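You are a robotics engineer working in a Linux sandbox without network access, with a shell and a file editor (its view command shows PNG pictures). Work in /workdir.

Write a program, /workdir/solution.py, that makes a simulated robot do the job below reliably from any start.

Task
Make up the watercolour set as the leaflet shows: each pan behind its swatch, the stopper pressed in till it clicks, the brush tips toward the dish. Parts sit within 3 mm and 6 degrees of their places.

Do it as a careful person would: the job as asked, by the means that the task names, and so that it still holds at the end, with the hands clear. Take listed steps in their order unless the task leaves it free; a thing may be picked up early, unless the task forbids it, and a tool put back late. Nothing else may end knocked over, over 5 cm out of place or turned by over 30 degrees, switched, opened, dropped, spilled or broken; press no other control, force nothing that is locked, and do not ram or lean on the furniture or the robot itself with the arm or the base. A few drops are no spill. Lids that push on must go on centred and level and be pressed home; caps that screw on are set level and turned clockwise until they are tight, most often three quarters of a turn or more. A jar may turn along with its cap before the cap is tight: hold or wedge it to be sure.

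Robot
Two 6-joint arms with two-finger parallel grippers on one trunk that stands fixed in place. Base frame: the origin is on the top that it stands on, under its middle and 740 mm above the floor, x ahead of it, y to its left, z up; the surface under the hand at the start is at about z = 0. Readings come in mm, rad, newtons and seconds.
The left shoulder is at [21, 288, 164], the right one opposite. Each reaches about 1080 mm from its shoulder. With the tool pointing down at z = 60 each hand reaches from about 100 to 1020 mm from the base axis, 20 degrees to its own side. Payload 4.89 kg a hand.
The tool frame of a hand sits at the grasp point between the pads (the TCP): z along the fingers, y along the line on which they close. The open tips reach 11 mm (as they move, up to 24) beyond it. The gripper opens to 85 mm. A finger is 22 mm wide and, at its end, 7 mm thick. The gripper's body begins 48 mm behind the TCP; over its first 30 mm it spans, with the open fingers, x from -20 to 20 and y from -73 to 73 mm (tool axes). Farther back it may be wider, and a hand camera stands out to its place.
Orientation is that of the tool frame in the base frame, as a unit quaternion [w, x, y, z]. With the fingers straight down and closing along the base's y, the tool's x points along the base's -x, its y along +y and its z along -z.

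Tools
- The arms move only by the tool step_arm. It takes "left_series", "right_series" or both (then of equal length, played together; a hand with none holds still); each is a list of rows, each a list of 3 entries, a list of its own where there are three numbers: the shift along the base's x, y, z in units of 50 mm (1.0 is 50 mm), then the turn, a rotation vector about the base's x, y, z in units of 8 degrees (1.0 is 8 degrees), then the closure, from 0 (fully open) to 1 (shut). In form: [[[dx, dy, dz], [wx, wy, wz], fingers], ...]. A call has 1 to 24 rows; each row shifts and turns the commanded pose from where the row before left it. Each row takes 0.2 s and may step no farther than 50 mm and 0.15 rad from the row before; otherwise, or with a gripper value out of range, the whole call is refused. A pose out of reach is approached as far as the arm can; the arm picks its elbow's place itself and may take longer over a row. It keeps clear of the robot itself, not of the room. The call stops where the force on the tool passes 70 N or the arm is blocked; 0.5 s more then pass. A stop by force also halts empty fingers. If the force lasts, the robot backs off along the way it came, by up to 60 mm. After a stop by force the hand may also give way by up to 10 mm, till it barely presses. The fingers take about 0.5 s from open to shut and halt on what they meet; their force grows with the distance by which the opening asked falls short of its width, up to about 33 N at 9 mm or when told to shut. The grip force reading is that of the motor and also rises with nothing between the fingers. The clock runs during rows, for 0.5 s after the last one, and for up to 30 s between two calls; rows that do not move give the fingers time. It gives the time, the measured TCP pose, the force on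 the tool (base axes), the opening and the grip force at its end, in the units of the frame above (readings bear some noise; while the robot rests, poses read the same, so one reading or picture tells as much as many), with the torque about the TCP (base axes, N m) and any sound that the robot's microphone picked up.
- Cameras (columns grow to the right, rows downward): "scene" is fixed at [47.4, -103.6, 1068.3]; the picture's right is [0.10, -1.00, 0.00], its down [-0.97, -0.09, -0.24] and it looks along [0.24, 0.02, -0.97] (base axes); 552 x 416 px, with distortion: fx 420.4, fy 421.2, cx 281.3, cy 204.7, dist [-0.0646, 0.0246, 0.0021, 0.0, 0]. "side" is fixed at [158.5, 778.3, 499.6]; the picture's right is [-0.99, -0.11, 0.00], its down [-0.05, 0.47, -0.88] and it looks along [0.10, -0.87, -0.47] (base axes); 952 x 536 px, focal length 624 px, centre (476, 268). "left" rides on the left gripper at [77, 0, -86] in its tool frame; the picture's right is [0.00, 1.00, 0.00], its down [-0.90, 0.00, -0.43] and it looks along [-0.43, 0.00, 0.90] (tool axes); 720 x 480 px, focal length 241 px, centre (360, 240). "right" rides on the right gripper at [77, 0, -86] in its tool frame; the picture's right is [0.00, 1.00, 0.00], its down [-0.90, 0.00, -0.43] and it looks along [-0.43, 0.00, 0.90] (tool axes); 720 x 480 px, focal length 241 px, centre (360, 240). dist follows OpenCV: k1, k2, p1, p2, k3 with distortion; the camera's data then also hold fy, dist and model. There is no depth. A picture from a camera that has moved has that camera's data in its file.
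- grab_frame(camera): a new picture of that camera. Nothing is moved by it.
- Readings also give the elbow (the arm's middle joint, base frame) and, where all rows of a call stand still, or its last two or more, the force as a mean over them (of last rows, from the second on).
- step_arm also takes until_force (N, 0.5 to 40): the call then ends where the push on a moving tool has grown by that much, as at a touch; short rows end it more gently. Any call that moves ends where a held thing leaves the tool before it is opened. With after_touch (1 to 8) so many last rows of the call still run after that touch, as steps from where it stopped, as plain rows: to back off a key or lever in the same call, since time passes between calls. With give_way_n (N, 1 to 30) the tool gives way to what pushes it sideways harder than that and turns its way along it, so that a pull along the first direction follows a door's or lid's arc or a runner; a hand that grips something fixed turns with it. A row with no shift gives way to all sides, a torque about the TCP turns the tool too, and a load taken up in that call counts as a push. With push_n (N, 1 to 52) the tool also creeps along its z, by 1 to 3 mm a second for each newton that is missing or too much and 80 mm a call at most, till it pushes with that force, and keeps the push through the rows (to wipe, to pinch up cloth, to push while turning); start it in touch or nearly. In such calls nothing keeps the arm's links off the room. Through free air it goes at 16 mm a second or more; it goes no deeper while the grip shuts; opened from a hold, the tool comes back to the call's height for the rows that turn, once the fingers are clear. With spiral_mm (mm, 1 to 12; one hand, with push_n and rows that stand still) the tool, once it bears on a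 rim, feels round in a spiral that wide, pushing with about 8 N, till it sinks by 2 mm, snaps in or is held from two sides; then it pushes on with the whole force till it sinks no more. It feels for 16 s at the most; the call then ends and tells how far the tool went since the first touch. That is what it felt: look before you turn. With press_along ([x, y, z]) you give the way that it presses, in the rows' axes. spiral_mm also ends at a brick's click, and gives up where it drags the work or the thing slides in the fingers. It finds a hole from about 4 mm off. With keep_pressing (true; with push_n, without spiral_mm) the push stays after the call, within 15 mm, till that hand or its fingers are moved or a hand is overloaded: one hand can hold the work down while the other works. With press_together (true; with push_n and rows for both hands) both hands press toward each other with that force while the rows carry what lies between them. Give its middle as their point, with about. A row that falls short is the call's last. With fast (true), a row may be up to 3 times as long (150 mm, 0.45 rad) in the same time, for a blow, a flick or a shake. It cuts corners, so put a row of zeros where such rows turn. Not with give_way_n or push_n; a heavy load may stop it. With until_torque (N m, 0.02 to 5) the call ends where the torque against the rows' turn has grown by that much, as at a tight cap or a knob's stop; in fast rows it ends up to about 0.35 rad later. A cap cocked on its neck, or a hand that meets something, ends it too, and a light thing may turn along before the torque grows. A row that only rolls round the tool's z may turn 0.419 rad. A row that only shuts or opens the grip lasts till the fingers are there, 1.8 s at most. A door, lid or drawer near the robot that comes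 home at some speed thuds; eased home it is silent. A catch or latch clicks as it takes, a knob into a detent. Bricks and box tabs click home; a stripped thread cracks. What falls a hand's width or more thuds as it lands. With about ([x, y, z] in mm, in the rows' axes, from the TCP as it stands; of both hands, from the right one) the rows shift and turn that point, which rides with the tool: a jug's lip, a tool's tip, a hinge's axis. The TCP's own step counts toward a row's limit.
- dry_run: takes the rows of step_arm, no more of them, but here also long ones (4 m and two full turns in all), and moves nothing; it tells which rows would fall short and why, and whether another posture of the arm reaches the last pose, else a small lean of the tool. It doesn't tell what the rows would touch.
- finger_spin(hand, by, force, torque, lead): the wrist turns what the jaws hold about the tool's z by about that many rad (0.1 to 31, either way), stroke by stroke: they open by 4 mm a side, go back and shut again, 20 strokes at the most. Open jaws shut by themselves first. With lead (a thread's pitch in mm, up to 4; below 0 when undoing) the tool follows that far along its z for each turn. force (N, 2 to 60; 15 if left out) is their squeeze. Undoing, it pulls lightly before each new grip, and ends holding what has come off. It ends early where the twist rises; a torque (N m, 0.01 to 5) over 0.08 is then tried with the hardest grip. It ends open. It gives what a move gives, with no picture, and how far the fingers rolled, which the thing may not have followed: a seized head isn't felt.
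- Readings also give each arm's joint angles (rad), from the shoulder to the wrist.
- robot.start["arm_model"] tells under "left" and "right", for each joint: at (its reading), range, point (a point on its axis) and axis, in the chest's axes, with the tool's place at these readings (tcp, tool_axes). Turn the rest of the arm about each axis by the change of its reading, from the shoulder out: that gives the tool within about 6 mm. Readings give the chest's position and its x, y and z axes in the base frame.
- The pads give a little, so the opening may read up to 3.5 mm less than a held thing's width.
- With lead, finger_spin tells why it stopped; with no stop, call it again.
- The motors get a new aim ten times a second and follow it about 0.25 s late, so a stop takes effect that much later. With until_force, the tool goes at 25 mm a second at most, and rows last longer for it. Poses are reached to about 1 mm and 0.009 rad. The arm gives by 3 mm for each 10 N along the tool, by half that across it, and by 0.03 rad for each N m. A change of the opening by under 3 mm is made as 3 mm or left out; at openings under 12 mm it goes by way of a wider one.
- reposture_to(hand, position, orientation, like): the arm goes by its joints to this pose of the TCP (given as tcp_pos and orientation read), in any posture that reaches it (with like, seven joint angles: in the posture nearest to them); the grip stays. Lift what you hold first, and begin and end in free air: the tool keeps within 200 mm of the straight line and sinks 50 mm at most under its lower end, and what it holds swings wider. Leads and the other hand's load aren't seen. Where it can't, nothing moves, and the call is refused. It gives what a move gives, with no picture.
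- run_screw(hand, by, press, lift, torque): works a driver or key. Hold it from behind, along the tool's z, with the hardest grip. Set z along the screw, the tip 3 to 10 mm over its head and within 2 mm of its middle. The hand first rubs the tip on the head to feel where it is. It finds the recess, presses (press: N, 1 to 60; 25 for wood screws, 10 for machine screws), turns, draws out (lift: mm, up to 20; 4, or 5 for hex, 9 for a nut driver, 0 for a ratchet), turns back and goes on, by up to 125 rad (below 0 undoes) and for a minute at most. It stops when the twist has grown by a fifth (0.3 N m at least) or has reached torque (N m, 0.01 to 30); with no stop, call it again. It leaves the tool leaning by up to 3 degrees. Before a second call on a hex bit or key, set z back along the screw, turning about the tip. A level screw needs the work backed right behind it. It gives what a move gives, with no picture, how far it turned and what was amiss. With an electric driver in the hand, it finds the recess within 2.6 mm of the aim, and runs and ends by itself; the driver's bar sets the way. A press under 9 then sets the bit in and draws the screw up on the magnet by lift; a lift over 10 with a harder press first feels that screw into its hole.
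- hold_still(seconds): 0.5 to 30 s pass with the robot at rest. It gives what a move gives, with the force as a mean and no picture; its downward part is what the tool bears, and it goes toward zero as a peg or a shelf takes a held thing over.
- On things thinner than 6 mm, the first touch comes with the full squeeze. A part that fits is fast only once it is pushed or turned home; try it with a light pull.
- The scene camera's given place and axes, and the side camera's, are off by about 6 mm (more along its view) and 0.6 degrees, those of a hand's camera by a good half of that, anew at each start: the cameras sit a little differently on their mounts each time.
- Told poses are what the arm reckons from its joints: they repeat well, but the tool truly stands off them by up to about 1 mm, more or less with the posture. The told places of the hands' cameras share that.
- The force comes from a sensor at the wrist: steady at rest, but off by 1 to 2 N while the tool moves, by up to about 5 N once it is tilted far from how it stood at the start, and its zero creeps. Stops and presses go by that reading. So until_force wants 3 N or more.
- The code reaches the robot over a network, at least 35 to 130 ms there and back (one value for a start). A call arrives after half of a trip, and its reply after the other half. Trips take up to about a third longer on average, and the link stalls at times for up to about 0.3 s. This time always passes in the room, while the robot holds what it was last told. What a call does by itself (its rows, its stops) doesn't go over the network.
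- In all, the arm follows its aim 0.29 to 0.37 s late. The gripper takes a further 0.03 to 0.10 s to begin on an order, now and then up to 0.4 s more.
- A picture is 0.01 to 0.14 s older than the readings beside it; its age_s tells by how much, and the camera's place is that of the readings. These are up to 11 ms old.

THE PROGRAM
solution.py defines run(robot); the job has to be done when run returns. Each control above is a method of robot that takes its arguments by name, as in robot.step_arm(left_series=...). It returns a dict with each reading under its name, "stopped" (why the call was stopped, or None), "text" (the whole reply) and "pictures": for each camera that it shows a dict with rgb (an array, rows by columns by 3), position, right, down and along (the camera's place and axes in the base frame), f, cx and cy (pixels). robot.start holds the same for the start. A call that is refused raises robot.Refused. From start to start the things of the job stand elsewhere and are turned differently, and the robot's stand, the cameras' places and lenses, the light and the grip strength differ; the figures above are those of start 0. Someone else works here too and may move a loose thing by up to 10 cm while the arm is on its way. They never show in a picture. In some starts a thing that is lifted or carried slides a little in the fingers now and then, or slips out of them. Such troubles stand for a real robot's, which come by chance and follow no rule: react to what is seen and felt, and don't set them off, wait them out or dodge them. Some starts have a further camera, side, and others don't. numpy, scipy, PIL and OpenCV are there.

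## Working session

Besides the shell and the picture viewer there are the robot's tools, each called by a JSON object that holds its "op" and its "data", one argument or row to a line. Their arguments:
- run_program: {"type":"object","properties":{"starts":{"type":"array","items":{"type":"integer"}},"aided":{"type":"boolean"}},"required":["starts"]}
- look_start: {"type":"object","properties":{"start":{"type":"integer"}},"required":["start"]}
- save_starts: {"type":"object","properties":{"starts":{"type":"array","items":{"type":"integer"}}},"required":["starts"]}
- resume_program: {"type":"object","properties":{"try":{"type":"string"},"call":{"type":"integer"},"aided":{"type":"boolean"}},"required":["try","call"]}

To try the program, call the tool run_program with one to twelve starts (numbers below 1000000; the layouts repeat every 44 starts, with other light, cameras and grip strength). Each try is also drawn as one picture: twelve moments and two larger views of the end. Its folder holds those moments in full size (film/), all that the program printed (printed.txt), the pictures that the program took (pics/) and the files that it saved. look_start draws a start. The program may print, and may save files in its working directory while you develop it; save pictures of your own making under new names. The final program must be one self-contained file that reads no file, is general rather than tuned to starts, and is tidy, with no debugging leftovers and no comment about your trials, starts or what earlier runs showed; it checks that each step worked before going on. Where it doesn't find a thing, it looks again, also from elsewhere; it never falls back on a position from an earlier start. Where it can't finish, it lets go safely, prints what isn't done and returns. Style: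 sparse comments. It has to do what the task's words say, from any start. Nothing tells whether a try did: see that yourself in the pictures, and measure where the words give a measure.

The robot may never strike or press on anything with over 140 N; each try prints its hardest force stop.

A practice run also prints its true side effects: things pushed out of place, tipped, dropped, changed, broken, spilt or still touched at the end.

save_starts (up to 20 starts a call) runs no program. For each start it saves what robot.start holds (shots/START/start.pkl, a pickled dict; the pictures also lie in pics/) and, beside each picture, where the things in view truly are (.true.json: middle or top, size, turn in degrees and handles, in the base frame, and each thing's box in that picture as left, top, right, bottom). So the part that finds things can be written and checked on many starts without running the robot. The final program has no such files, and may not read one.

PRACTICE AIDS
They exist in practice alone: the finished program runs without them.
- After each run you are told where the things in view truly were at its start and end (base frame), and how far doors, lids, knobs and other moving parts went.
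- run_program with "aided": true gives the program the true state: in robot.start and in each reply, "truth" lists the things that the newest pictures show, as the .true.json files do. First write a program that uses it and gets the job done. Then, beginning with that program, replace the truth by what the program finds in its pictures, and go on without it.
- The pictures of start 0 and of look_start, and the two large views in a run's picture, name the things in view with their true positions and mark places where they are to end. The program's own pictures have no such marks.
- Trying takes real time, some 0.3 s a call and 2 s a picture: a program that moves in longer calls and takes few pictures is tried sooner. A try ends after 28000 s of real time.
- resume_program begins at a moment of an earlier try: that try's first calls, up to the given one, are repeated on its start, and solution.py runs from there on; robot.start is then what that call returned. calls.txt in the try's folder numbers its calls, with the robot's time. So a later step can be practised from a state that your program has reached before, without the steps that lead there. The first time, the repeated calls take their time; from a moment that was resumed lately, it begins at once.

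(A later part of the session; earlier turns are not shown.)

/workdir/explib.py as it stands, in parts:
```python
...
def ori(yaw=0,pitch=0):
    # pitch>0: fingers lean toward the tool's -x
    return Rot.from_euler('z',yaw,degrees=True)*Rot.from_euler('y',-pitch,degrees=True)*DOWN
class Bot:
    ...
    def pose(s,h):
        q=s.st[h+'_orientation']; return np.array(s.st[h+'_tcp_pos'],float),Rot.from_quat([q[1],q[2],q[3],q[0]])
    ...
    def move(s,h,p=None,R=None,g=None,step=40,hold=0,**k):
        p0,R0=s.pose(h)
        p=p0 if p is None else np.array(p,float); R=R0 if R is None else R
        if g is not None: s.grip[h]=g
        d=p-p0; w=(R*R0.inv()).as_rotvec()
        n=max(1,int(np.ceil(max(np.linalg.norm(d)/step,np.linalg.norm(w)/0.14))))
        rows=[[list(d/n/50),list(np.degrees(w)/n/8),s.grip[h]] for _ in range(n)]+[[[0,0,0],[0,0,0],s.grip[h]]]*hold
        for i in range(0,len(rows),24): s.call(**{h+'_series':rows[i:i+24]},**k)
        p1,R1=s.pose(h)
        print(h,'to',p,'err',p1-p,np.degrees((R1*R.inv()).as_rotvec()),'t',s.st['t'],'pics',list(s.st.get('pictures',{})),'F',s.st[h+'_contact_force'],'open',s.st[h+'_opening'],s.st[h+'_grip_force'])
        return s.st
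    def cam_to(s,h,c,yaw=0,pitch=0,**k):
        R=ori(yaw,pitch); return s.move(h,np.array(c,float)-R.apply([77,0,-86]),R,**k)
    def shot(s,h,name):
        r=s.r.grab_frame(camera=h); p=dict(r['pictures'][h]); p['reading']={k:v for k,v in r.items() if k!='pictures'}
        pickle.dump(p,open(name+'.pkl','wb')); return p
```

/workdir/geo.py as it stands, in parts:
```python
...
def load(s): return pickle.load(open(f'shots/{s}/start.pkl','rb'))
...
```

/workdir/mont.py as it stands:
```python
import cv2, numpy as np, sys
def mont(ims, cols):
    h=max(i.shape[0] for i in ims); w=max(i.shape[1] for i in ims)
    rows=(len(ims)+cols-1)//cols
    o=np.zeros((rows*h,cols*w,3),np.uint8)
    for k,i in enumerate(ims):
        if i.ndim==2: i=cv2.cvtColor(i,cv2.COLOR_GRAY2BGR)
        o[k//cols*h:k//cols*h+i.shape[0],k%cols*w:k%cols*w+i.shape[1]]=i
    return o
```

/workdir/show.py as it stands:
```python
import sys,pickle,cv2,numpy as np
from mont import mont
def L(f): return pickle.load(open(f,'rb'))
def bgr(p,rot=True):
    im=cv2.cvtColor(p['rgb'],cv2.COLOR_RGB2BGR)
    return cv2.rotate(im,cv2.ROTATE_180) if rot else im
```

View /workdir/v/m.png

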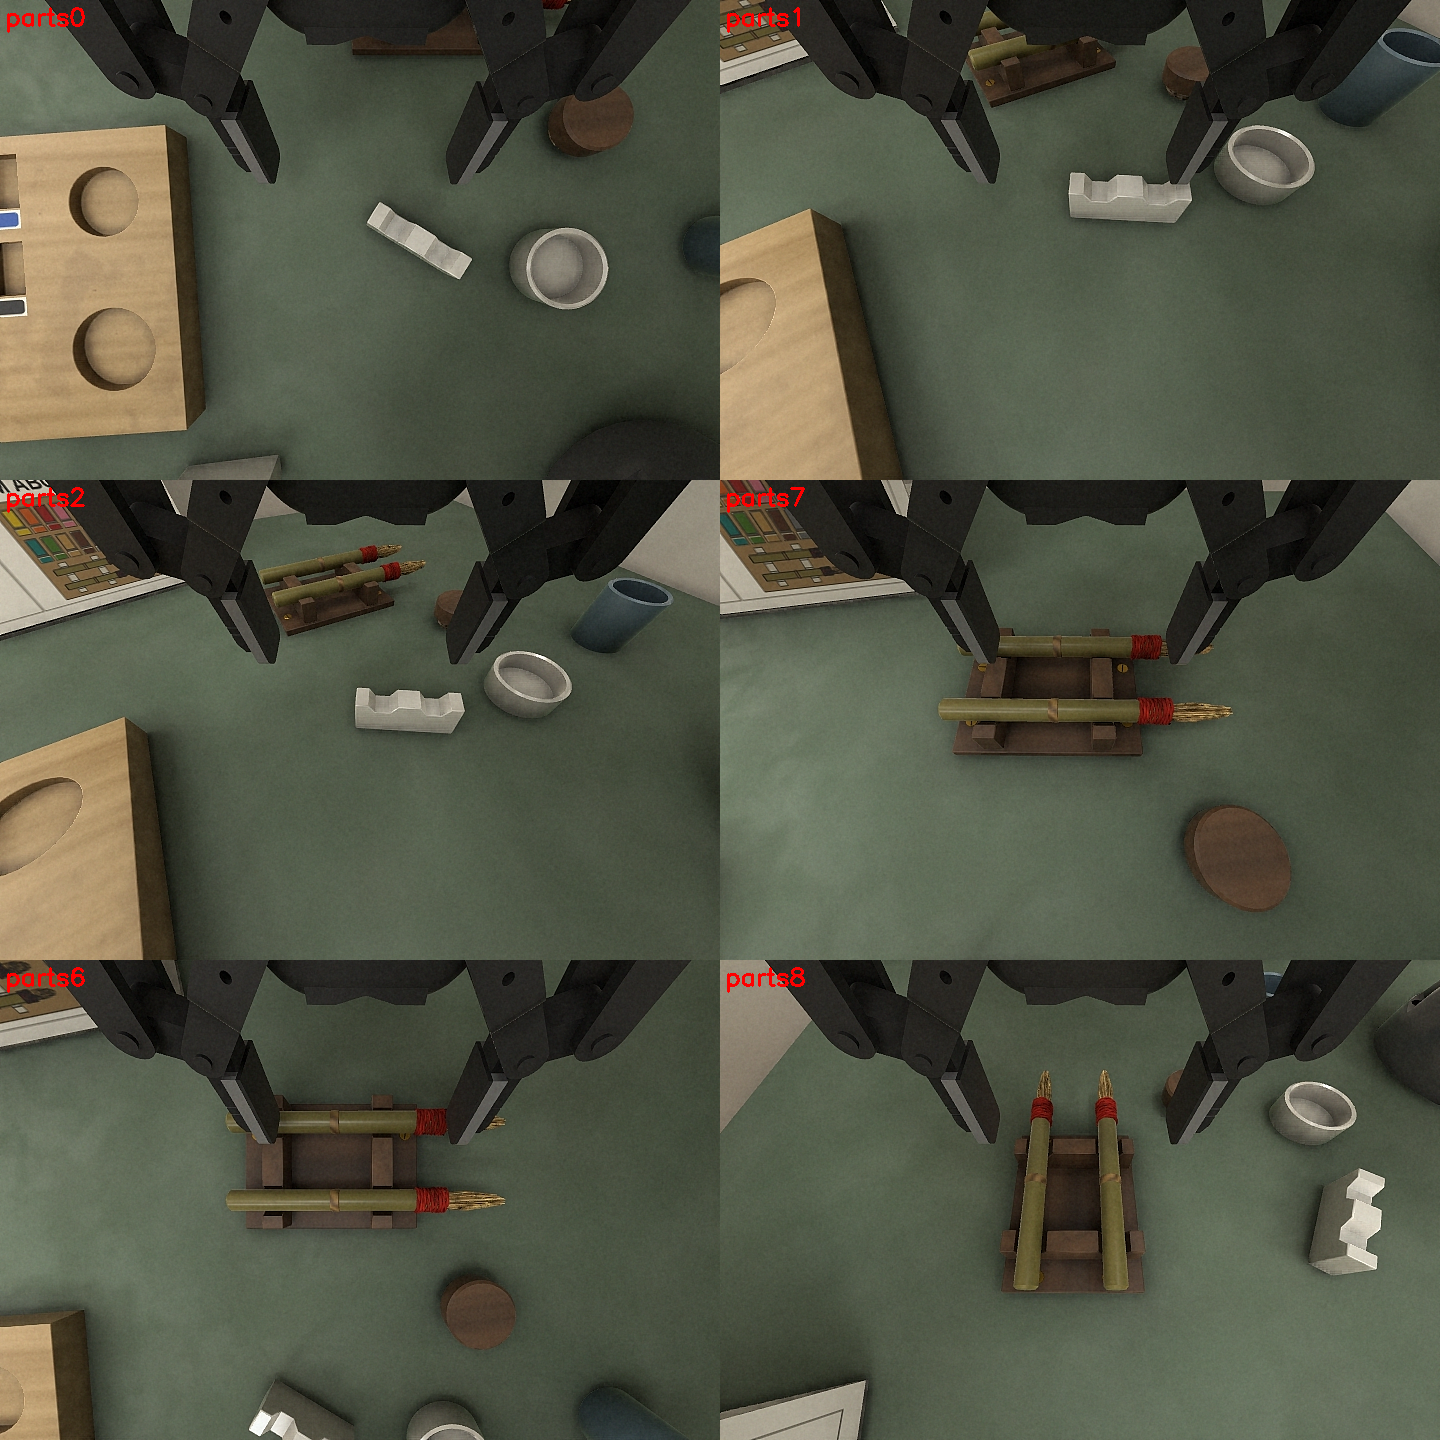

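View /workdir/v/m2.png

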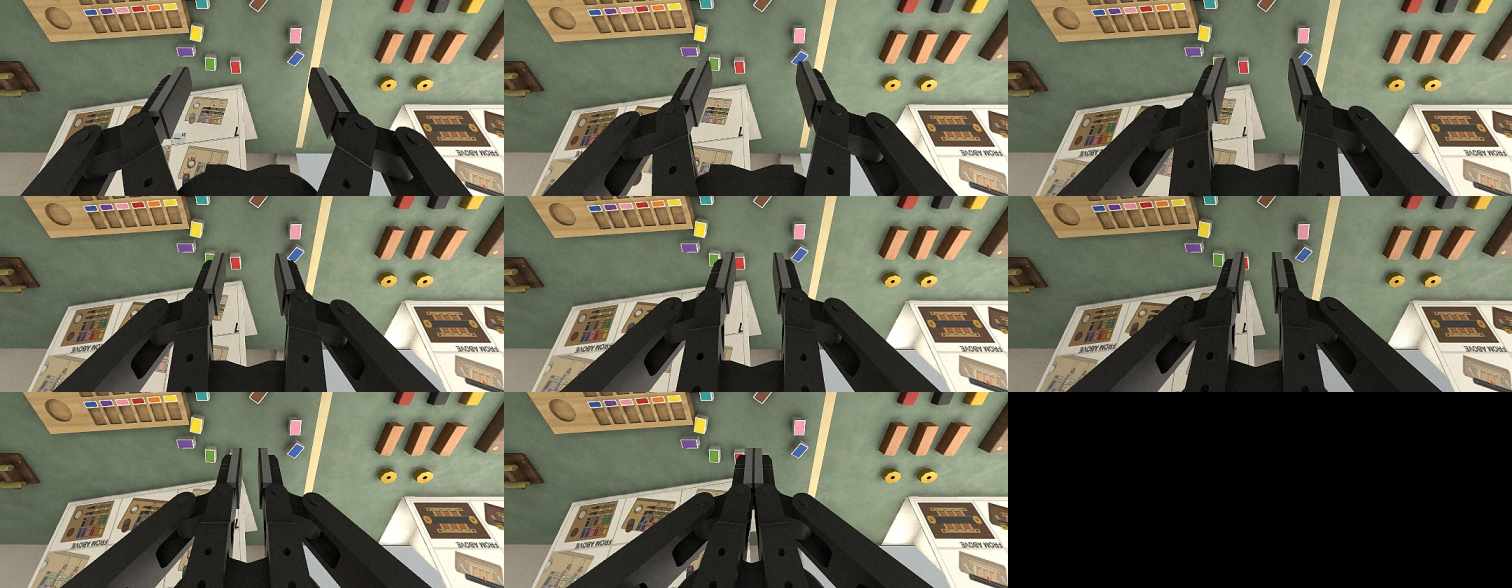

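```bash
cd /workdir; mkdir -p src; cat > src/a_view.py <<'E'
import math
import cv2
import numpy as np
from scipy.optimize import least_squares, linear_sum_assignment
from scipy.spatial.transform import Rotation


def rot(v):
    return cv2.Rodrigues(np.asarray(v, float))[0]


def rotvec(R):
    return Rotation.from_matrix(R).as_rotvec()


def rz(a):
    return rot([0, 0, a])


def unit(v):
    v = np.asarray(v, float)
    return v / np.maximum(np.linalg.norm(v, axis=-1, keepdims=True), 1e-9)


def wrap(a, period=2 * math.pi):
    return (a + period / 2) % period - period / 2


class View:
    def __init__(self, pic, mount=None):
        self.img = np.asarray(pic['rgb'], np.float32)
        self.C0 = np.asarray(pic['position'], float)
        self.A0 = Rotation.from_matrix(np.array([pic['right'], pic['down'], pic['along']], float)).as_matrix()
        self.f = np.array([pic['f'], pic.get('fy', pic['f'])], float)
        self.c = np.array([pic['cx'], pic['cy']], float)
        self.set_mount(np.zeros(6) if mount is None else mount)

    def set_mount(self, m):
        self.C = self.C0 + m[:3] @ self.A0
        self.A = rot(m[3:]) @ self.A0

    def project(self, P):
        q = (np.asarray(P, float) - self.C) @ self.A.T
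        return q[..., :2] / np.maximum(q[..., 2:], 1e-3) * self.f + self.c

    def ray(self, uv):
        q = (np.asarray(uv, float) - self.c) / self.f
        return unit(np.concatenate([q, np.ones_like(q[..., :1])], -1) @ self.A)

    def on_plane(self, uv, z):
        d = self.ray(uv)
        return self.C + d * (z - self.C[2]) / np.minimum(d[..., 2:], -1e-3)

    def sample(self, uv, img=None):
        uv = np.asarray(uv, np.float32)
        img = self.img if img is None else img
        m = uv.reshape(-1, uv.shape[-2] if uv.ndim > 2 else 1, 2)
        out = cv2.remap(img, m, None, cv2.INTER_LINEAR, borderMode=cv2.BORDER_REPLICATE)
        return out.reshape(uv.shape[:-1] + img.shape[2:])
E
cat > off.py <<'E'
import sys; sys.path.insert(0,'src')
from a_view import *
import pickle
from mont import mont
np.set_printoptions(suppress=True,linewidth=200,precision=2)
def L(f): return pickle.load(open(f,'rb'))
def rectify(v,o,ex,ey,w,h,res):
    gx,gy=np.meshgrid(np.arange(0,w,res),np.arange(0,h,res))
    P=np.asarray(o,float)+gx[...,None]*np.asarray(ex,float)+gy[...,None]*np.asarray(ey,float)
    return cv2.remap(v.img,v.project(P).astype(np.float32),None,cv2.INTER_CUBIC)
def save(f,im): cv2.imwrite(f,np.clip(im,0,255).astype(np.uint8)[...,::-1] if im.ndim==3 else np.clip(im,0,255).astype(np.uint8))
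E
python3 -c "
from off import *
v=View(L('runs/004_start0/tray1.pkl'))
im=rectify(v,[410,85,18],[0,-1,0],[-1,0,0],280,210,0.25)
save('v/m.png',im)
"
```

```text
(no output)
```

View /workdir/v/m.png

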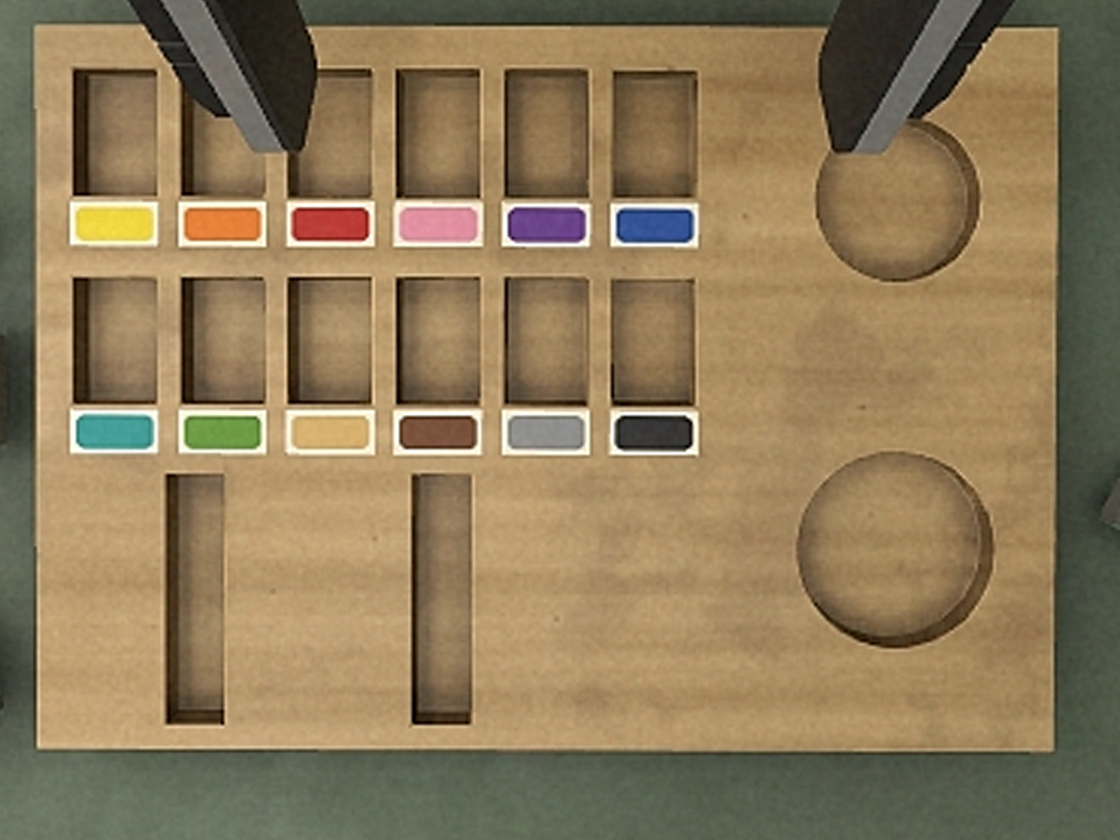

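```bash
cd /workdir; cat > t_mask.py <<'E'
from off import *
import itertools
def tip(o): return 11+math.sqrt(57.15**2-(o/2-5)**2)-43.1
def box(x,y,z): return np.array(list(itertools.product(x,y,z)),float)
def solids(o):
    t,h=tip(o),o/2
    out=[np.r_[box((-20,20),(-30,30),(-48,)),box((-32,32),(-40,40),(-66,))]]
    for s in (1,-1):
        end=box((-11,11),(s*h,s*(h+7)),(t,))
        root=box((-11,11),(s*h,s*(h+15)),(t-36,))
        knuckle=box((-19,19),(s*(h+1),s*(h+20)),(t-40,))
        elbow=box((-14,14),(s*(h+20),s*(h+32)),(t-54,))
        foot=box((-19,19),(s*8,s*(40+0.35*h)),(-66,))
        out+=[np.r_[end,root],np.r_[root,knuckle],np.r_[knuckle,elbow,foot]]
    return out
if __name__=='__main__':
    ims=[]
    for k,o in [(0,85),(45,47),(65,29),(100,0)]:
        p=L(f'runs/004_start0/grip{k}.pkl'); v=View(p)
        # tool frame from camera
        Ac=Rotation.from_matrix(np.array([[0,1,0],[-0.9025,0,-0.4307],[-0.4307,0,0.9025]])).as_matrix()
        R=v.A0.T@Ac; T=v.C0-R@[77,0,-86]
        im=p['rgb'].copy()
        for S in solids(o):
            uv=v.project(S@R.T+T); cv2.polylines(im,[cv2.convexHull(uv.astype(np.int32))],True,(255,0,0),1)
        ims.append(cv2.convertScaleAbs(im[240:],alpha=1.6))
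    save('v/m.png',mont(ims,2))
E
python3 t_mask.py
```

```text
(no output)
```

View /workdir/v/m.png

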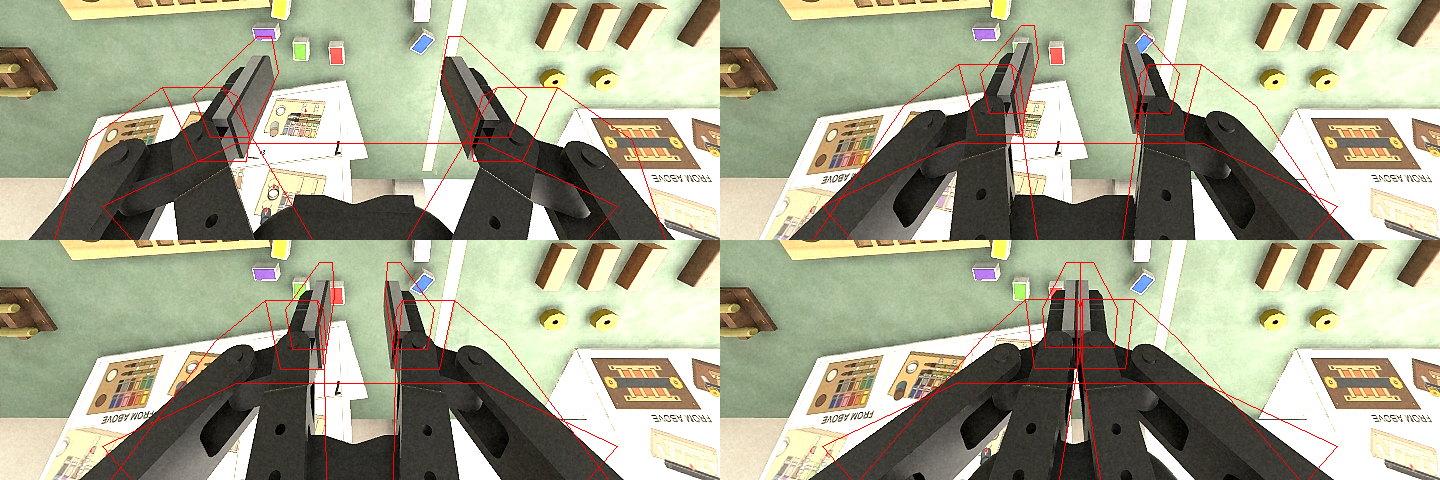

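```bash
cd /workdir; cat > t_ba.py <<'E'
from off import *
from t_mask import solids
Ac=Rotation.from_matrix(np.array([[0,1,0],[-0.9025,0,-0.4307],[-0.4307,0,0.9025]])).as_matrix()
def mask(v,o=85):
    R=v.A0.T@Ac; T=v.C0-R@[77,0,-86]; m=np.ones(v.img.shape[:2],np.uint8)
    for S in solids(o): cv2.fillConvexPoly(m,cv2.convexHull(v.project(S@R.T+T).astype(np.int32)),0)
    return cv2.erode(m,np.ones((13,13),np.uint8)).astype(np.float32)
def rect(cx,cy,w,h,nw,nh,m=0.75):
    P=[];N=[]
    for s in (1,-1):
        for t in np.linspace(-m,m,nw): P.append([cx+t*w/2,cy+s*h/2]);N.append([0,s])
        for t in np.linspace(-m,m,nh): P.append([cx+s*w/2,cy+t*h/2]);N.append([s,0])
    return np.array(P),np.array(N,float)
def circ(cx,cy,d,n):
    a=np.arange(n)*2*np.pi/n; N=np.c_[np.cos(a),np.sin(a)]; return np.array([cx,cy])+N*d/2,N
G0=dict(top=18,W=255,H=181,u0=-107.75,pitch=27,v0=64,v1=12,ww=21.3,wh=32,su0=-107.75,sv0=41.4,sv1=-10.7,sw=22,sh=11.5,pw=19.5,ph=8.7,sz=0.2,r0=-87.75,r1=-26,rv=-52.6,rw=15,rh=62.5,pu=88,pv=47.5,pd=41,du=87.5,dv=-40,dd=49)
def model(g):
    out=[]
    def add(pn,z,kind): out.append((np.c_[pn[0],np.full(len(pn[0]),z)],np.c_[pn[1],np.zeros(len(pn[0]))],np.full(len(pn[0]),kind)))
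    add(rect(0,0,g['W'],g['H'],40,30,0.95),g['top'],0)
    for i in range(6):
        for v,sv in ((g['v0'],g['sv0']),(g['v1'],g['sv1'])):
            add(rect(g['u0']+i*g['pitch'],v,g['ww'],g['wh'],3,5),g['top'],1)
            add(rect(g['su0']+i*g['pitch'],sv,g['pw'],g['ph'],4,2,0.5),g['top']+g['sz'],2)
    for r in ('r0','r1'): add(rect(g[r],g['rv'],g['rw'],g['rh'],4,12),g['top'],1)
    add(circ(g['pu'],g['pv'],g['pd'],40),g['top'],1); add(circ(g['du'],g['dv'],g['dd'],40),g['top'],1)
    return [np.concatenate(x) for x in zip(*out)]
CH=np.array([[-1,0,0],[0.6,0.4,0],[0.2,0.3,0.5]])
def measure(v,P,N,kind,reach):
    T=np.cross(N,[0,0,1]); uv=v.project(P); t=unit(v.project(P+0.1*T)-uv); n=np.c_[-t[:,1],t[:,0]]
    n*=np.sign(((v.project(P+0.1*N)-uv)*n).sum(1))[:,None]
    s=np.arange(-reach-1,reach+1.01,0.5)
    prof=sum(v.sample(uv[:,None]+s[None,:,None]*n[:,None]+k*t[:,None]) for k in (-1,0,1))/3
    pr=(prof*CH[kind][:,None]).sum(2); d=pr[:,2:]-pr[:,:-2]; s=s[1:-1]
    i=d[:,1:-1].argmax(1)+1; r=np.arange(len(P)); a,b,c=d[r,i-1],d[r,i],d[r,i+1]
    off=s[i]+0.5*np.clip(0.5*(a-c)/np.minimum(a-2*b+c,-1e-3),-1,1)
    ok=(b>6)&(b>=a)&(b>=c)&(v.sample(uv,v.m)>0.99)&(uv[:,0]>5)&(uv[:,0]<715)&(uv[:,1]>5)&(uv[:,1]<475)
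    return uv+off[:,None]*n,n,ok
def place(P,p): return P@rz(p[2]).T+[p[0],p[1],0]
if __name__=='__main__':
    S=[('004',k,0,0) for k in ['tray0','tray1']]+[('004',k,1,0) for k in ['tray7','tray8','tray9','tray10','tray11','tray12','tray13','tray14','tray15','mast0','parts0','parts1']]+[('003',k,0,1) for k in ['tray0','tray1','tray2','parts0','parts2','R0']]+[('003',k,0,0) for k in ['pans0','pans1']]
    V=[View(L(f'runs/{r}_start0/{k}.pkl')) for r,k,_,_ in S]
    for v in V: v.m=mask(v)
    v=V[S.index(('004','mast0',1,0))]
    a=v.on_plane(np.array([720-(733-540)/.75,480-(543-360)/.75]),18); b=v.on_plane(np.array([720-(881-540)/.75,480-(533-360)/.75]),18)
    yaw=math.atan2(*(b-a)[1::-1]); cB=(a+b)/2+rz(yaw)@[0,90.5,0]; print(cB,np.degrees(yaw))
    keys=list(G0); x=np.r_[[G0[k] for k in keys],410-389/4,85-546/4,-np.pi/2,cB[0],cB[1],yaw,np.zeros(12)]; ng=len(keys)
    for it,reach in enumerate([9,7,5,4,3,2,2,1.5,1.5]):
        P,N,kind=model(dict(zip(keys,x))); obs=[]
        for v,(_,_,pi,ci) in zip(V,S):
            p=x[ng+3*pi:][:3]; v.set_mount(x[ng+6+6*ci:][:6]); m,n,ok=measure(v,place(P,p),N@rz(p[2]).T,kind,reach)
            if it<3: ok&=kind==0
            obs.append((m[ok],n[ok],ok))
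        free=np.arange(len(x)) if it>=4 else np.r_[0,np.arange(ng,len(x))]
        def res(y,split=False):
            z=x.copy(); z[free]=y; P=model(dict(zip(keys,z)))[0]; o=[]
            for v,(_,_,pi,ci),(m,n,ok) in zip(V,S,obs):
                v.set_mount(z[ng+6+6*ci:][:6]); o.append(((v.project(place(P[ok],z[ng+3*pi:][:3]))-m)*n).sum(1))
            return o if split else np.concatenate(o)
        r=least_squares(res,x[free],loss='cauchy',f_scale=max(0.3,reach/5),x_scale='jac',max_nfev=15); x[free]=r.x
        print(it,np.median(abs(r.fun)),x[0])
    print({k:round(float(a),2) for k,a in zip(keys,x)}); print(x[ng:ng+6]*[1,1,57.3,1,1,57.3]); print(x[ng+6:].reshape(2,6)*[1,1,1,57.3,57.3,57.3])
    for s,o in zip(S,res(x[free],True)): print(s[:2],len(o),round(float(np.median(abs(o))),2),end='; ')
    pickle.dump((dict(zip(keys,x)),x[ng:ng+6],x[ng+6:].reshape(2,6)),open('ba0.pkl','wb'))
E
python3 t_ba.py
```

```text
[232.58  12.42  18.  ] -85.92428244055502
0 0.473780707912164 18.252271689651998
1 0.41846320329556186 16.794882739171026
2 0.2525670472299129 17.94979517569219
3 0.3006929312462237 17.983320838800076
4 0.2159249306048305 17.83722595910963
5 0.2148681758465344 17.83829003449731
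6 0.21444232428198512 17.840549930540686
7 0.2130257389219449 17.841853478969544
8 0.2116047526851868 17.844495641063535
{'top': 17.84, 'W': 255.9, 'H': 181.75, 'u0': -107.87, 'pitch': 26.98, 'v0': 63.88, 'v1': 11.9, 'ww': 21.07, 'wh': 32.21, 'su0': -107.74, 'sv0': 41.12, 'sv1': -10.81, 'sw': 4836488.86, 'sh': 76869366.87, 'pw': 19.03, 'ph': 8.2, 'sz': 0.43, 'r0': -87.75, 'r1': -25.91, 'rv': -52.9, 'rw': 14.94, 'rh': 62.87, 'pu': 87.98, 'pv': 47.96, 'pd': 41.38, 'du': 88.0, 'dv': -39.95, 'dd': 49.37}
[305.31 -49.65 -89.96 220.54   6.22 -85.62]
[[ 1.35 -6.51 -0.46 -0.31 -0.07  0.23]
 [ 0.53 -0.61  1.67  0.05  0.15  0.44]]
('004', 'tray0') 531 0.21; ('004', 'tray1') 539 0.25; ('004', 'tray7') 306 0.21; ('004', 'tray8') 380 0.26; ('004', 'tray9') 595 0.16; ('004', 'tray10') 403 0.17; ('004', 'tray11') 149 0.39; ('004', 'tray12') 314 0.15; ('004', 'tray13') 610 0.14; ('004', 'tray14') 265 0.18; ('004', 'tray15') 381 0.13; ('004', 'mast0') 452 0.18; ('004', 'parts0') 163 0.19; ('004', 'parts1') 44 0.68; ('003', 'tray0') 532 0.26; ('003', 'tray1') 457 0.26; ('003', 'tray2') 513 0.26; ('003', 'parts0') 547 0.38; ('003', 'parts2') 164 0.19; ('003', 'R0') 619 0.26; ('003', 'pans0') 537 0.15; ('003', 'pans1') 284 0.29; 
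```

```bash
cd /workdir; cat > t_leaf.py <<'E'
from off import *
TL=np.array([583,244.5,263.7]);TR=np.array([639,-167,264.5]);BL=np.array([427,220,7.5])
ex=(TR-TL)/np.linalg.norm(TR-TL); ey=BL-TL; ey-=ex*(ey@ex); ey/=np.linalg.norm(ey)
res=0.18; ims=[]
for k in [4,3,2,1,0]:
    v=View(L(f'runs/004_start0/leaf{k}.pkl')); ims.append(rectify(v,TL+ex*275+ey*190,ex,ey,135,95,res))
off=15/0.18
c=np.float32([[156,22+off],[617,-1+off],[621,311+off],[169,336+off]])
g=lambda i: cv2.GaussianBlur(i.mean(2),(0,0),1.5)
m=np.zeros(ims[0].shape[:2],np.uint8); m[int(50+off):int(345+off),150:635]=1
acc=[ims[0]]
for im in ims[1:]:
    r=cv2.matchTemplate(g(im),g(ims[0])[int(60+off):int(340+off),160:630],cv2.TM_CCOEFF_NORMED); _,_,_,l=cv2.minMaxLoc(r)
    H=np.float32([[1,0,160-l[0]],[0,1,int(60+off)-l[1]],[0,0,1]])
    cc,H=cv2.findTransformECC(g(im),g(ims[0]),H,cv2.MOTION_HOMOGRAPHY,(3,100,1e-6),m,1); print(cc)
    acc.append(cv2.warpPerspective(im,H,im.shape[1::-1],flags=cv2.INTER_CUBIC))
A=np.median(acc,0).astype(np.float32)
S=4; o=10
dst=np.float32([[0,0],[256,0],[256,182],[0,182]])*S+o*S
for it in range(3):
    H=cv2.getPerspectiveTransform(c,dst); B=cv2.warpPerspective(A,H,((256+2*o)*S,(182+2*o)*S),flags=cv2.INTER_CUBIC); G=cv2.GaussianBlur(B[...,0],(0,0),1.5)
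    def line(horiz,pos):
        pts=[]
        for t in range(150,1000 if horiz else 740,20):
            pr=(G[pos-16:pos+17,t-8:t+8].mean(1) if horiz else G[t-8:t+8,pos-16:pos+17].mean(0)); i=pr[1:-1].argmin()+1
            d=i+0.5*(pr[i-1]-pr[i+1])/(pr[i-1]-2*pr[i]+pr[i+1]+1e-9)-16+pos; pts.append((t,d) if horiz else (d,t))
        vx,vy,x,y=cv2.fitLine(np.float32(pts),cv2.DIST_L1,0,.01,.01).ravel(); return np.cross([x,y,1],[x+vx*100,y+vy*100,1])
    t,b,l,r=line(1,o*S),line(1,(182+o)*S),line(0,o*S),line(0,(256+o)*S)
    q=np.array([np.cross(t,l),np.cross(t,r),np.cross(b,r),np.cross(b,l)]); q=np.float32(q[:,:2]/q[:,2:])
    c=cv2.perspectiveTransform(q[None],np.linalg.inv(H))[0]
B=np.clip(B*1.5,0,255).astype(np.uint8)
px=lambda u,v:(int(round((u+128+o)*S)),int(round((91-v+o)*S)))
for i in range(6):
    for vv in (64,12): cv2.drawMarker(B,px(-107.9+27*i,vv),(0,255,255),0,10)
for p in [(88,48),(88,-40),(-87.8,-53),(-25.9,-53)]: cv2.drawMarker(B,px(*p),(0,255,255),0,14)
cv2.circle(B,px(88,-40),24*S,(255,0,0),1);cv2.circle(B,px(88,48),20*S,(255,0,0),1)
for u in range(-120,60,10): cv2.line(B,px(u,-51),px(u,-55),(255,0,0),1); cv2.putText(B,str(u),(px(u,-88)[0]-10,px(u,-96)[1]),0,0.35,(255,0,0),1)
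save('v/m.png',B)
G=B.astype(float)
for vv in (-38,-68):
    pr=G[px(0,vv+3)[1]:px(0,vv-3)[1]].mean(0)[:,1]
    from scipy.signal import find_peaks
    pk=find_peaks(-pr,prominence=6)[0]; print(vv,pk/S-128-o)
for u in (-105,-70,-38):
    pr=G[:,px(u-4,0)[0]:px(u+4,0)[0]].mean(1)[:,1]; pk=find_peaks(-pr,prominence=10)[0]; print(u,91+o-pk/S)
E
python3 t_leaf.py
```

```text
0.9686120775045378
0.9601856950696095
0.9589468824399155
0.9596423867392546
-38 [-128.25 -116.25 -111.5  -102.    -64.25  -54.75  -50.25  -37.    -20.25   -6.5     3.5     9.75   17.75   22.5    29.25   37.25   42.     55.25   64.25   67.5    83.5    91.75  109.75  111.75
  116.75  128.  ]
-68 [-128.   -121.5  -111.75  -74.25  -55.    -50.25  -19.     -6.75   -0.75    4.25    9.5    15.75   24.25   27.75   37.     42.25   68.    107.    128.    132.25]
-105 [ 91.25  85.5   79.25  75.    62.5   47.75  43.75  35.75  32.    28.    25.     7.25  -1.5   -4.5   -8.5  -16.75 -28.25 -32.5  -43.75 -48.25 -63.   -74.5  -87.   -91.5  -94.25 -95.25 -96.  ]
-70 [ 91.    80.5   78.    47.5   43.75  36.25  27.5   -1.25  -4.5   -8.5  -16.75 -27.75 -32.25 -43.75 -54.   -63.25 -74.   -87.25 -90.5  -94.25 -95.25 -96.  ]
-38 [ 91.    75.    47.75  42.75  35.5   27.75  24.    -4.25  -9.25 -17.   -32.5  -43.75 -54.5  -55.   -62.75 -69.75 -73.75 -87.25 -90.75 -95.25 -96.  ]
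```

View /workdir/v/m.png

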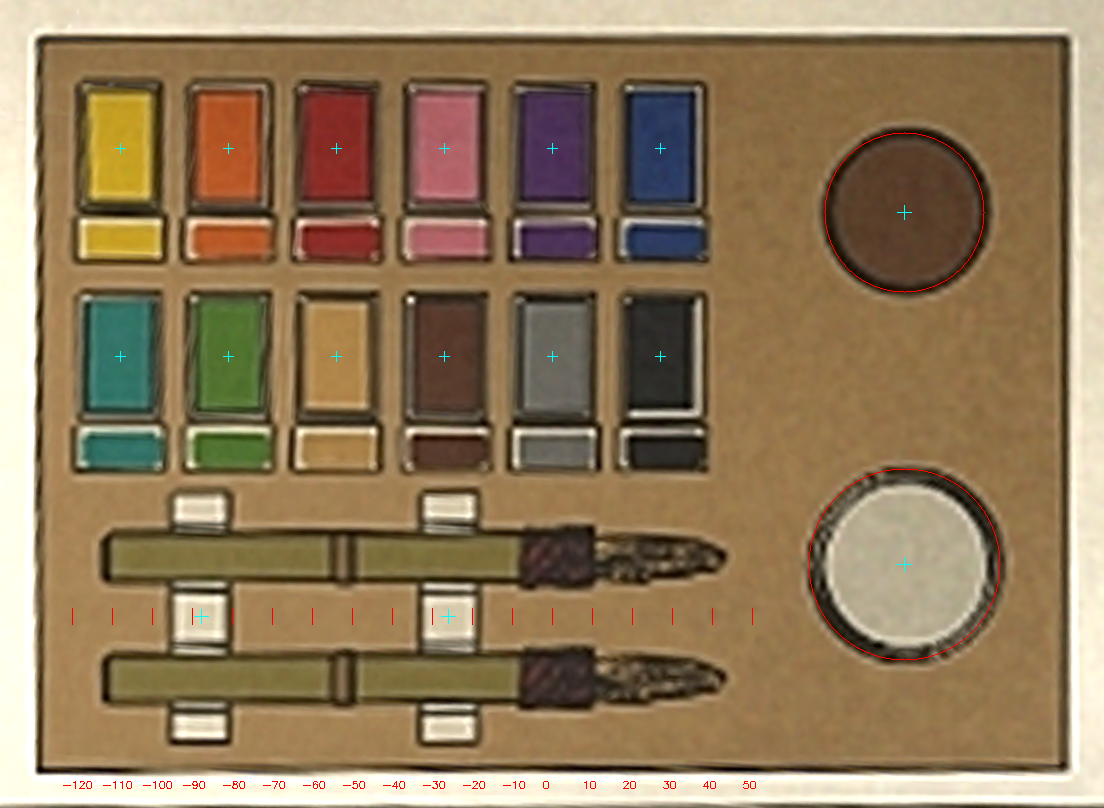

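```bash
cd /workdir; cat > exp3.py <<'E'
def run(robot):
    b=Bot(robot)
    import builtins
    for h in ('left','right'):
        p,R=b.pose(h); b.move(h,[p[0],p[1],max(p[2],330)])
    b.move('left',[380,400,330],ori()); b.move('right',[380,-380,330],ori())
    k=0
    for h,s in (('left',1),('right',-1)):
        for c,yaw,pitch in [([290,330,310],0,-25.5),([290,300,300],0,5),([290,60,300],0,5),([250,20,300],0,-25.5),([300,-70,230],60,-8),([300,70,230],-80,-8)]:
            b.cam_to(h,[c[0],c[1]*s,c[2]],yaw*s,pitch); b.shot(h,f's{k}'); k+=1
        b.move(h,[380,400*s,330],ori())
    if robot.start['left_tcp_pos'][0]==543.9:
        print(robot.dry_run(left_series=[[[-2,-12,-5],[0,0,0],0],[[0,0,0],[0,0,-14],0],[[-5,-2,0],[0,0,0],0]]))
        print(robot.dry_run(left_series=[[[0,-2,0],[0,0,0],0]]))
        print(robot.dry_run(right_series=[[[-6,2,-5],[0,0,0],0]]))
        print(robot.dry_run(right_series=[[[0,0,0],[0,0,-22],0]]))
        print(robot.dry_run(right_series=[[[-6.8,4,-4],[0,0,0],0]]))
        b.move('right',[150,-380,200]); print(b.st['text']); print(b.st.keys())
        b.move('right',[380,-380,330]);b.cam_to('right',[300,-380,330],-90,10); b.shot('right','wall')
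E
cat explib.py exp3.py > solution.py
```

```text
(no output)
```

{"op": "run_program", "data": {
  "starts": [0]
}}

```text
start 0: the program ran to its end; ended at 49 s after 39 calls; force stops 0; side effects: none; picture: runs/005_start0/film.png
truly, at the start (base frame, mm): yellow paint pan middle [303.0, 108.0, 8.0], turned -90.0 degrees; orange paint pan middle [125.0, 102.0, 8.0], turned -122.0 degrees; red paint pan middle [378.0, 218.0, 8.0], turned -89.0 degrees; pink paint pan middle [309.0, 328.0, 8.0], turned -88.0 degrees; purple paint pan middle [343.0, 125.0, 8.0], turned -180.0 degrees; blue paint pan middle [359.0, 334.0, 8.0], turned -121.0 degrees; teal paint pan middle [243.0, 168.0, 8.0], turned -89.0 degrees; green paint pan middle [371.0, 169.0, 8.0], turned -94.0 degrees; beige paint pan middle [178.0, 176.0, 8.0], turned -57.0 degrees; brown paint pan middle [246.0, 262.0, 8.0], turned -127.0 degrees; grey paint pan middle [110.0, 35.0, 8.0], turned -86.0 degrees; black paint pan middle [226.0, 114.0, 8.0], turned -68.0 degrees; mixing dish middle [236.0, -353.0, 9.0], turned -178.0 degrees; water pot middle [250.0, -463.0, 21.0], turned 8.0 degrees; brush rest middle [260.0, -232.0, 12.0], turned -28.0 degrees; small cane brush middle [393.0, -302.0, 24.0], turned -90.0 degrees
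truly, at the end (base frame, mm): yellow paint pan middle [303.0, 108.0, 8.0], turned -90.0 degrees; orange paint pan middle [125.0, 102.0, 8.0], turned -122.0 degrees; red paint pan middle [378.0, 218.0, 8.0], turned -89.0 degrees; pink paint pan middle [309.0, 328.0, 8.0], turned -88.0 degrees; purple paint pan middle [343.0, 125.0, 8.0], turned -180.0 degrees; blue paint pan middle [359.0, 334.0, 8.0], turned -121.0 degrees; teal paint pan middle [243.0, 168.0, 8.0], turned -89.0 degrees; green paint pan middle [371.0, 169.0, 8.0], turned -94.0 degrees; beige paint pan middle [178.0, 176.0, 8.0], turned -57.0 degrees; brown paint pan middle [246.0, 262.0, 8.0], turned -127.0 degrees; grey paint pan middle [110.0, 35.0, 8.0], turned -86.0 degrees; black paint pan middle [226.0, 114.0, 8.0], turned -68.0 degrees; mixing dish middle [236.0, -353.0, 9.0], turned -178.0 degrees; water pot middle [250.0, -463.0, 21.0], turned 8.0 degrees; brush rest middle [260.0, -232.0, 12.0], turned -28.0 degrees; small cane brush middle [393.0, -302.0, 24.0], turned -90.0 degrees
2.0 mm and 0.0 rad; no clear posture reaches the last pose from here)', 'pictures': {}}
{'stopped': None, 'text': 'every row is in reach', 'every row is in reach': '', 'pictures': {}}
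{'stopped': None, 'text': "right hand would fall short: row 1 (row 1: the arm would meet the robot's body; short by 183.0 mm and 0.0 rad; no clear posture reaches the last pose from here)", 'right hand would fall short': "row 1 (row 1: the arm would meet the robot's body; short by 183.0 mm and 0.0 rad; no clear posture reaches the last pose from here)", 'pictures': {}}
{'stopped': None, 'text': 'every row is in reach', 'every row is in reach': '', 'pictures': {}}
{'stopped': None, 'text': 'every row is in reach', 'every row is in reach': '', 'pictures': {}}
right to [ 150. -380.  200.] err [69.6 -5.4 38.4] [-0.23 -0.11  0.11] t 44.3 pics [] F [0.4, 0.0, 0.1] open 85.2 0.2
t: 44.3
left_tcp_pos: [379.4, 399.4, 330.5]
left_orientation: [0.001, 0.002, 1.0, 0.002]
left_contact_force: [0.3, -0.5, 0.0]
left_moment: [0.07, 0.04, -0.03]
left_opening: 85.2
left_grip_force: 0.0
left_joint angles: [-0.365, -0.49, 0.0, 1.976, 1.489, 1.574, -0.37]
left_elbow: [-124.1, 342.1, 539.1]
right_tcp_pos: [219.6, -385.4, 238.4]
right_orientation: [0.004, 0.0, 1.0, -0.001]
right_contact_force: [0.4, 0.0, 0.1]
right_moment: [-0.01, 0.06, 0.0]
right_opening: 85.2
right_grip_force: 0.2
right_joint angles: [-0.761, -1.112, 0.0, 2.351, 1.248, 1.566, -0.761]
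right_elbow: [-211.0, -152.1, 352.0]
right hand out of reach, approached as far as the arm can: row 5 (row 5: the arm would meet the robot's body; short by 4.0 mm and 0.0 rad)
right joints allow a turn about the tool's z of: [1.396, 0.0]
chest position: [0.0, 0.1, 163.8]
chest axes: [[1.0, 0.0, 0.0], [0.0, 1.0, 0.0], [0.0, 0.0, 1.0]]
dict_keys(['stopped', 'text', 't', 'left_tcp_pos', 'left_orientation', 'left_contact_force', 'left_moment', 'left_opening', 'left_grip_force', 'left_joint angles', 'left_elbow', 'right_tcp_pos', 'right_orientation', 'right_contact_force', 'right_moment', 'right_opening', 'right_grip_force', 'right_joint angles', 'right_elbow', 'right hand out of reach, approached as far as the arm can', "right joints allow a turn about the tool's z of", 'chest position', 'chest axes', 'pictures'])
right to [ 380. -380.  330.] err [ 0.1  0.4 -0.2] [ 0.    0.23 -0.11] t 46.1 pics [] F [-0.3, -0.1, 0.4] open 85.2 0.0
right to [ 300.   -470.76  258.68] err [-0.2  -0.84  0.62] [ 0.01 -0.24  0.02] t 49.2 pics [] F [0.4, 0.3, 0.4] open 85.2 0.1
```

```bash
cd /workdir; grep -v "^[lr].* to \[" runs/005_start0/printed.txt | head -2 | cut -c1-400; grep " to \[" runs/005_start0/printed.txt | cut -c1-100 | awk '{print}' | head -18; python3 -c "
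from show import *
D='runs/005_start0/'
ims=[]
for k in ['s0','s1','s2','s3','s4','s5','s6','s7','wall']:
    p=L(D+k+'.pkl'); im=bgr(p); cv2.putText(im,k,(5,25),0,0.8,(0,0,255),2); ims.append(im)
cv2.imwrite('v/m.png',cv2.resize(mont(ims,3),None,fx=0.75,fy=0.75,interpolation=cv2.INTER_AREA))
"
```

```text
{'stopped': None, 'text': 'left hand would fall short: row 3 (row 3: the arm would meet the other arm; short by 212.0 mm and 0.0 rad; no clear posture reaches the last pose from here)', 'left hand would fall short': 'row 3 (row 3: the arm would meet the other arm; short by 212.0 mm and 0.0 rad; no clear posture reaches the last pose from here)', 'pictures': {}}
{'stopped': None, 'text': 'every row is in reach', 'every row is in reach': '', 'pictures': {}}
left to [543.9 136.9 330. ] err [ 0.1  0.  -0.1] [0. 0. 0.] t 1.0 pics [] F [0.9, -0.9, -0.5] open 8
right to [ 513.  -226.5  330. ] err [-0.2 -0.1  0.2] [0.11 0.   0.  ] t 2.2 pics [] F [0.1, 0.5, -0.
left to [380. 400. 330.] err [-0.3 -0.5 -0.5] [-0.23 -0.11  0.  ] t 4.6 pics [] F [0.1, -0.7, -0.1] 
right to [ 380. -380.  330.] err [0.3 0.8 0. ] [ 0.23 -0.11  0.  ] t 6.6 pics [] F [0.6, 0.4, 0.1] o
left to [322.48 330.   199.23] err [-0.48  0.4   0.27] [ 0.11  0.04 -0.03] t 8.2 pics [] F [0.2, 0.3
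left to [374.2  300.   221.04] err [ 0.6   0.1  -0.04] [0.34 0.19 0.13] t 9.9 pics [] F [-0.2, -0.3,
left to [374.2   60.   221.04] err [-0.2   0.3  -0.24] [ 0.12 -0.04 -0.22] t 12.2 pics [] F [-0.3, -
left to [282.48  20.   189.23] err [ 0.02 -0.4   0.67] [-0.17 -0.43  0.27] t 13.9 pics [] F [0.3, -0
left to [332.14 -14.33 134.12] err [ 0.16  0.83 -0.22] [-0.34 -0.12  0.04] t 16.4 pics [] F [-0.4, 0
left to [311.16   6.69 134.12] err [-0.76 -0.59 -0.92] [-0.11  0.02  0.08] t 20.9 pics [] F [0.3, -0
left to [380. 400. 330.] err [-0.2 -1.  -0.1] [ 0.   -0.11 -0.34] t 24.3 pics [] F [0.7, -0.4, -0.6]
right to [ 322.48 -330.    199.23] err [-0.48 -0.7   0.37] [-0.45 -0.09  0.1 ] t 25.9 pics [] F [0.8
right to [ 374.2  -300.    221.04] err [ 0.8  -0.5  -0.04] [ 0.35  0.19 -0.1 ] t 27.6 pics [] F [0.0
right to [374.2  -60.   221.04] err [-0.3   0.9   0.26] [-0.36 -0.04  0.33] t 29.9 pics [] F [0.1, -
right to [282.48 -20.   189.23] err [ 0.72 -0.3   0.07] [ 0.12 -0.32 -0.5 ] t 31.6 pics [] F [0.5, -
right to [332.14  14.33 134.12] err [-0.84 -0.23 -0.22] [0.08 0.29 0.35] t 34.1 pics [] F [0.5, -0.1
right to [311.16  -6.69 134.12] err [ 0.54 -0.61 -0.62] [-0.27  0.31  0.06] t 38.6 pics [] F [0.1, 0
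right to [ 380. -400.  330.] err [-1.   0.7  0.7] [ 0.11 -0.34 -0.11] t 41.9 pics [] F [-0.2, 0.5, 0
```

View /workdir/v/m.png

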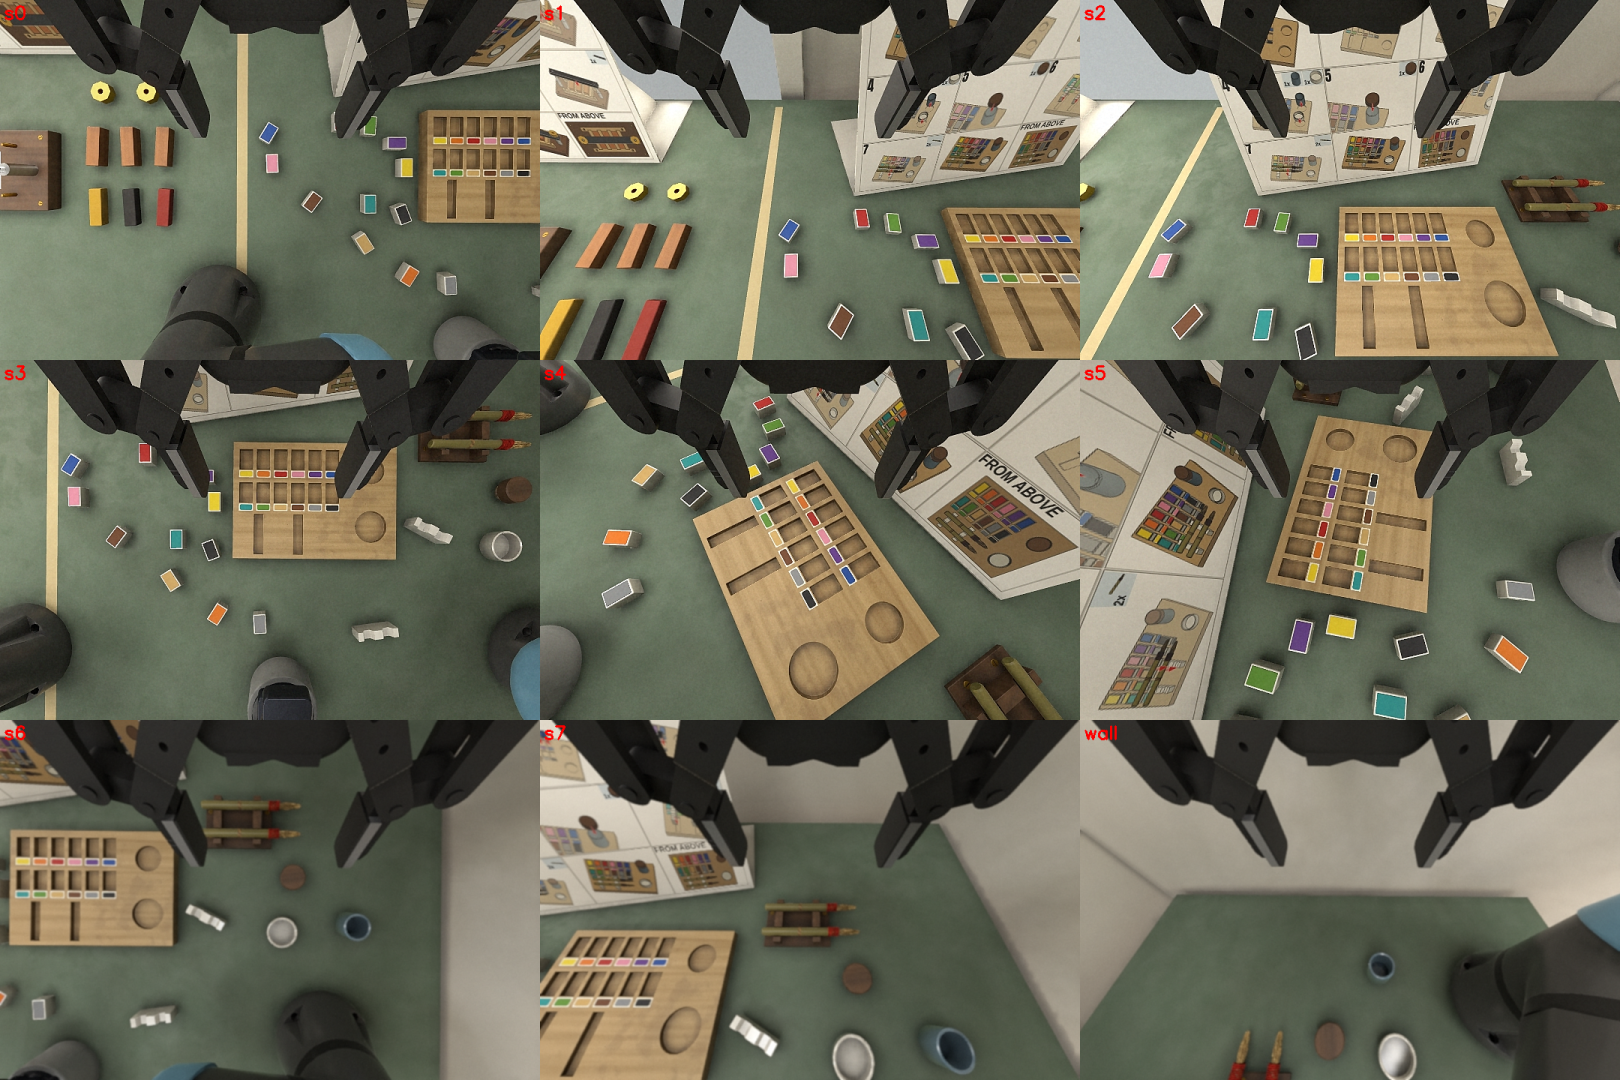

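```bash
cd /workdir; python3 - <<'E'
s=open('exp3.py').read()
s=s[:s.index("    if robot.start['left_tcp_pos']")]
s+="    b.cam_to('right',[300,-330,330],-90,10); b.shot('right','wall')\n"
open('exp3b.py','w').write(s)
e=open('explib.py').read().replace("        print(h,'to',p,","        if np.linalg.norm(p1-p)>2.5: print(h,'to',p,")
open('explib.py','w').write(e)
E
cat explib.py exp3b.py > solution.py
```

```text
(no output)
```

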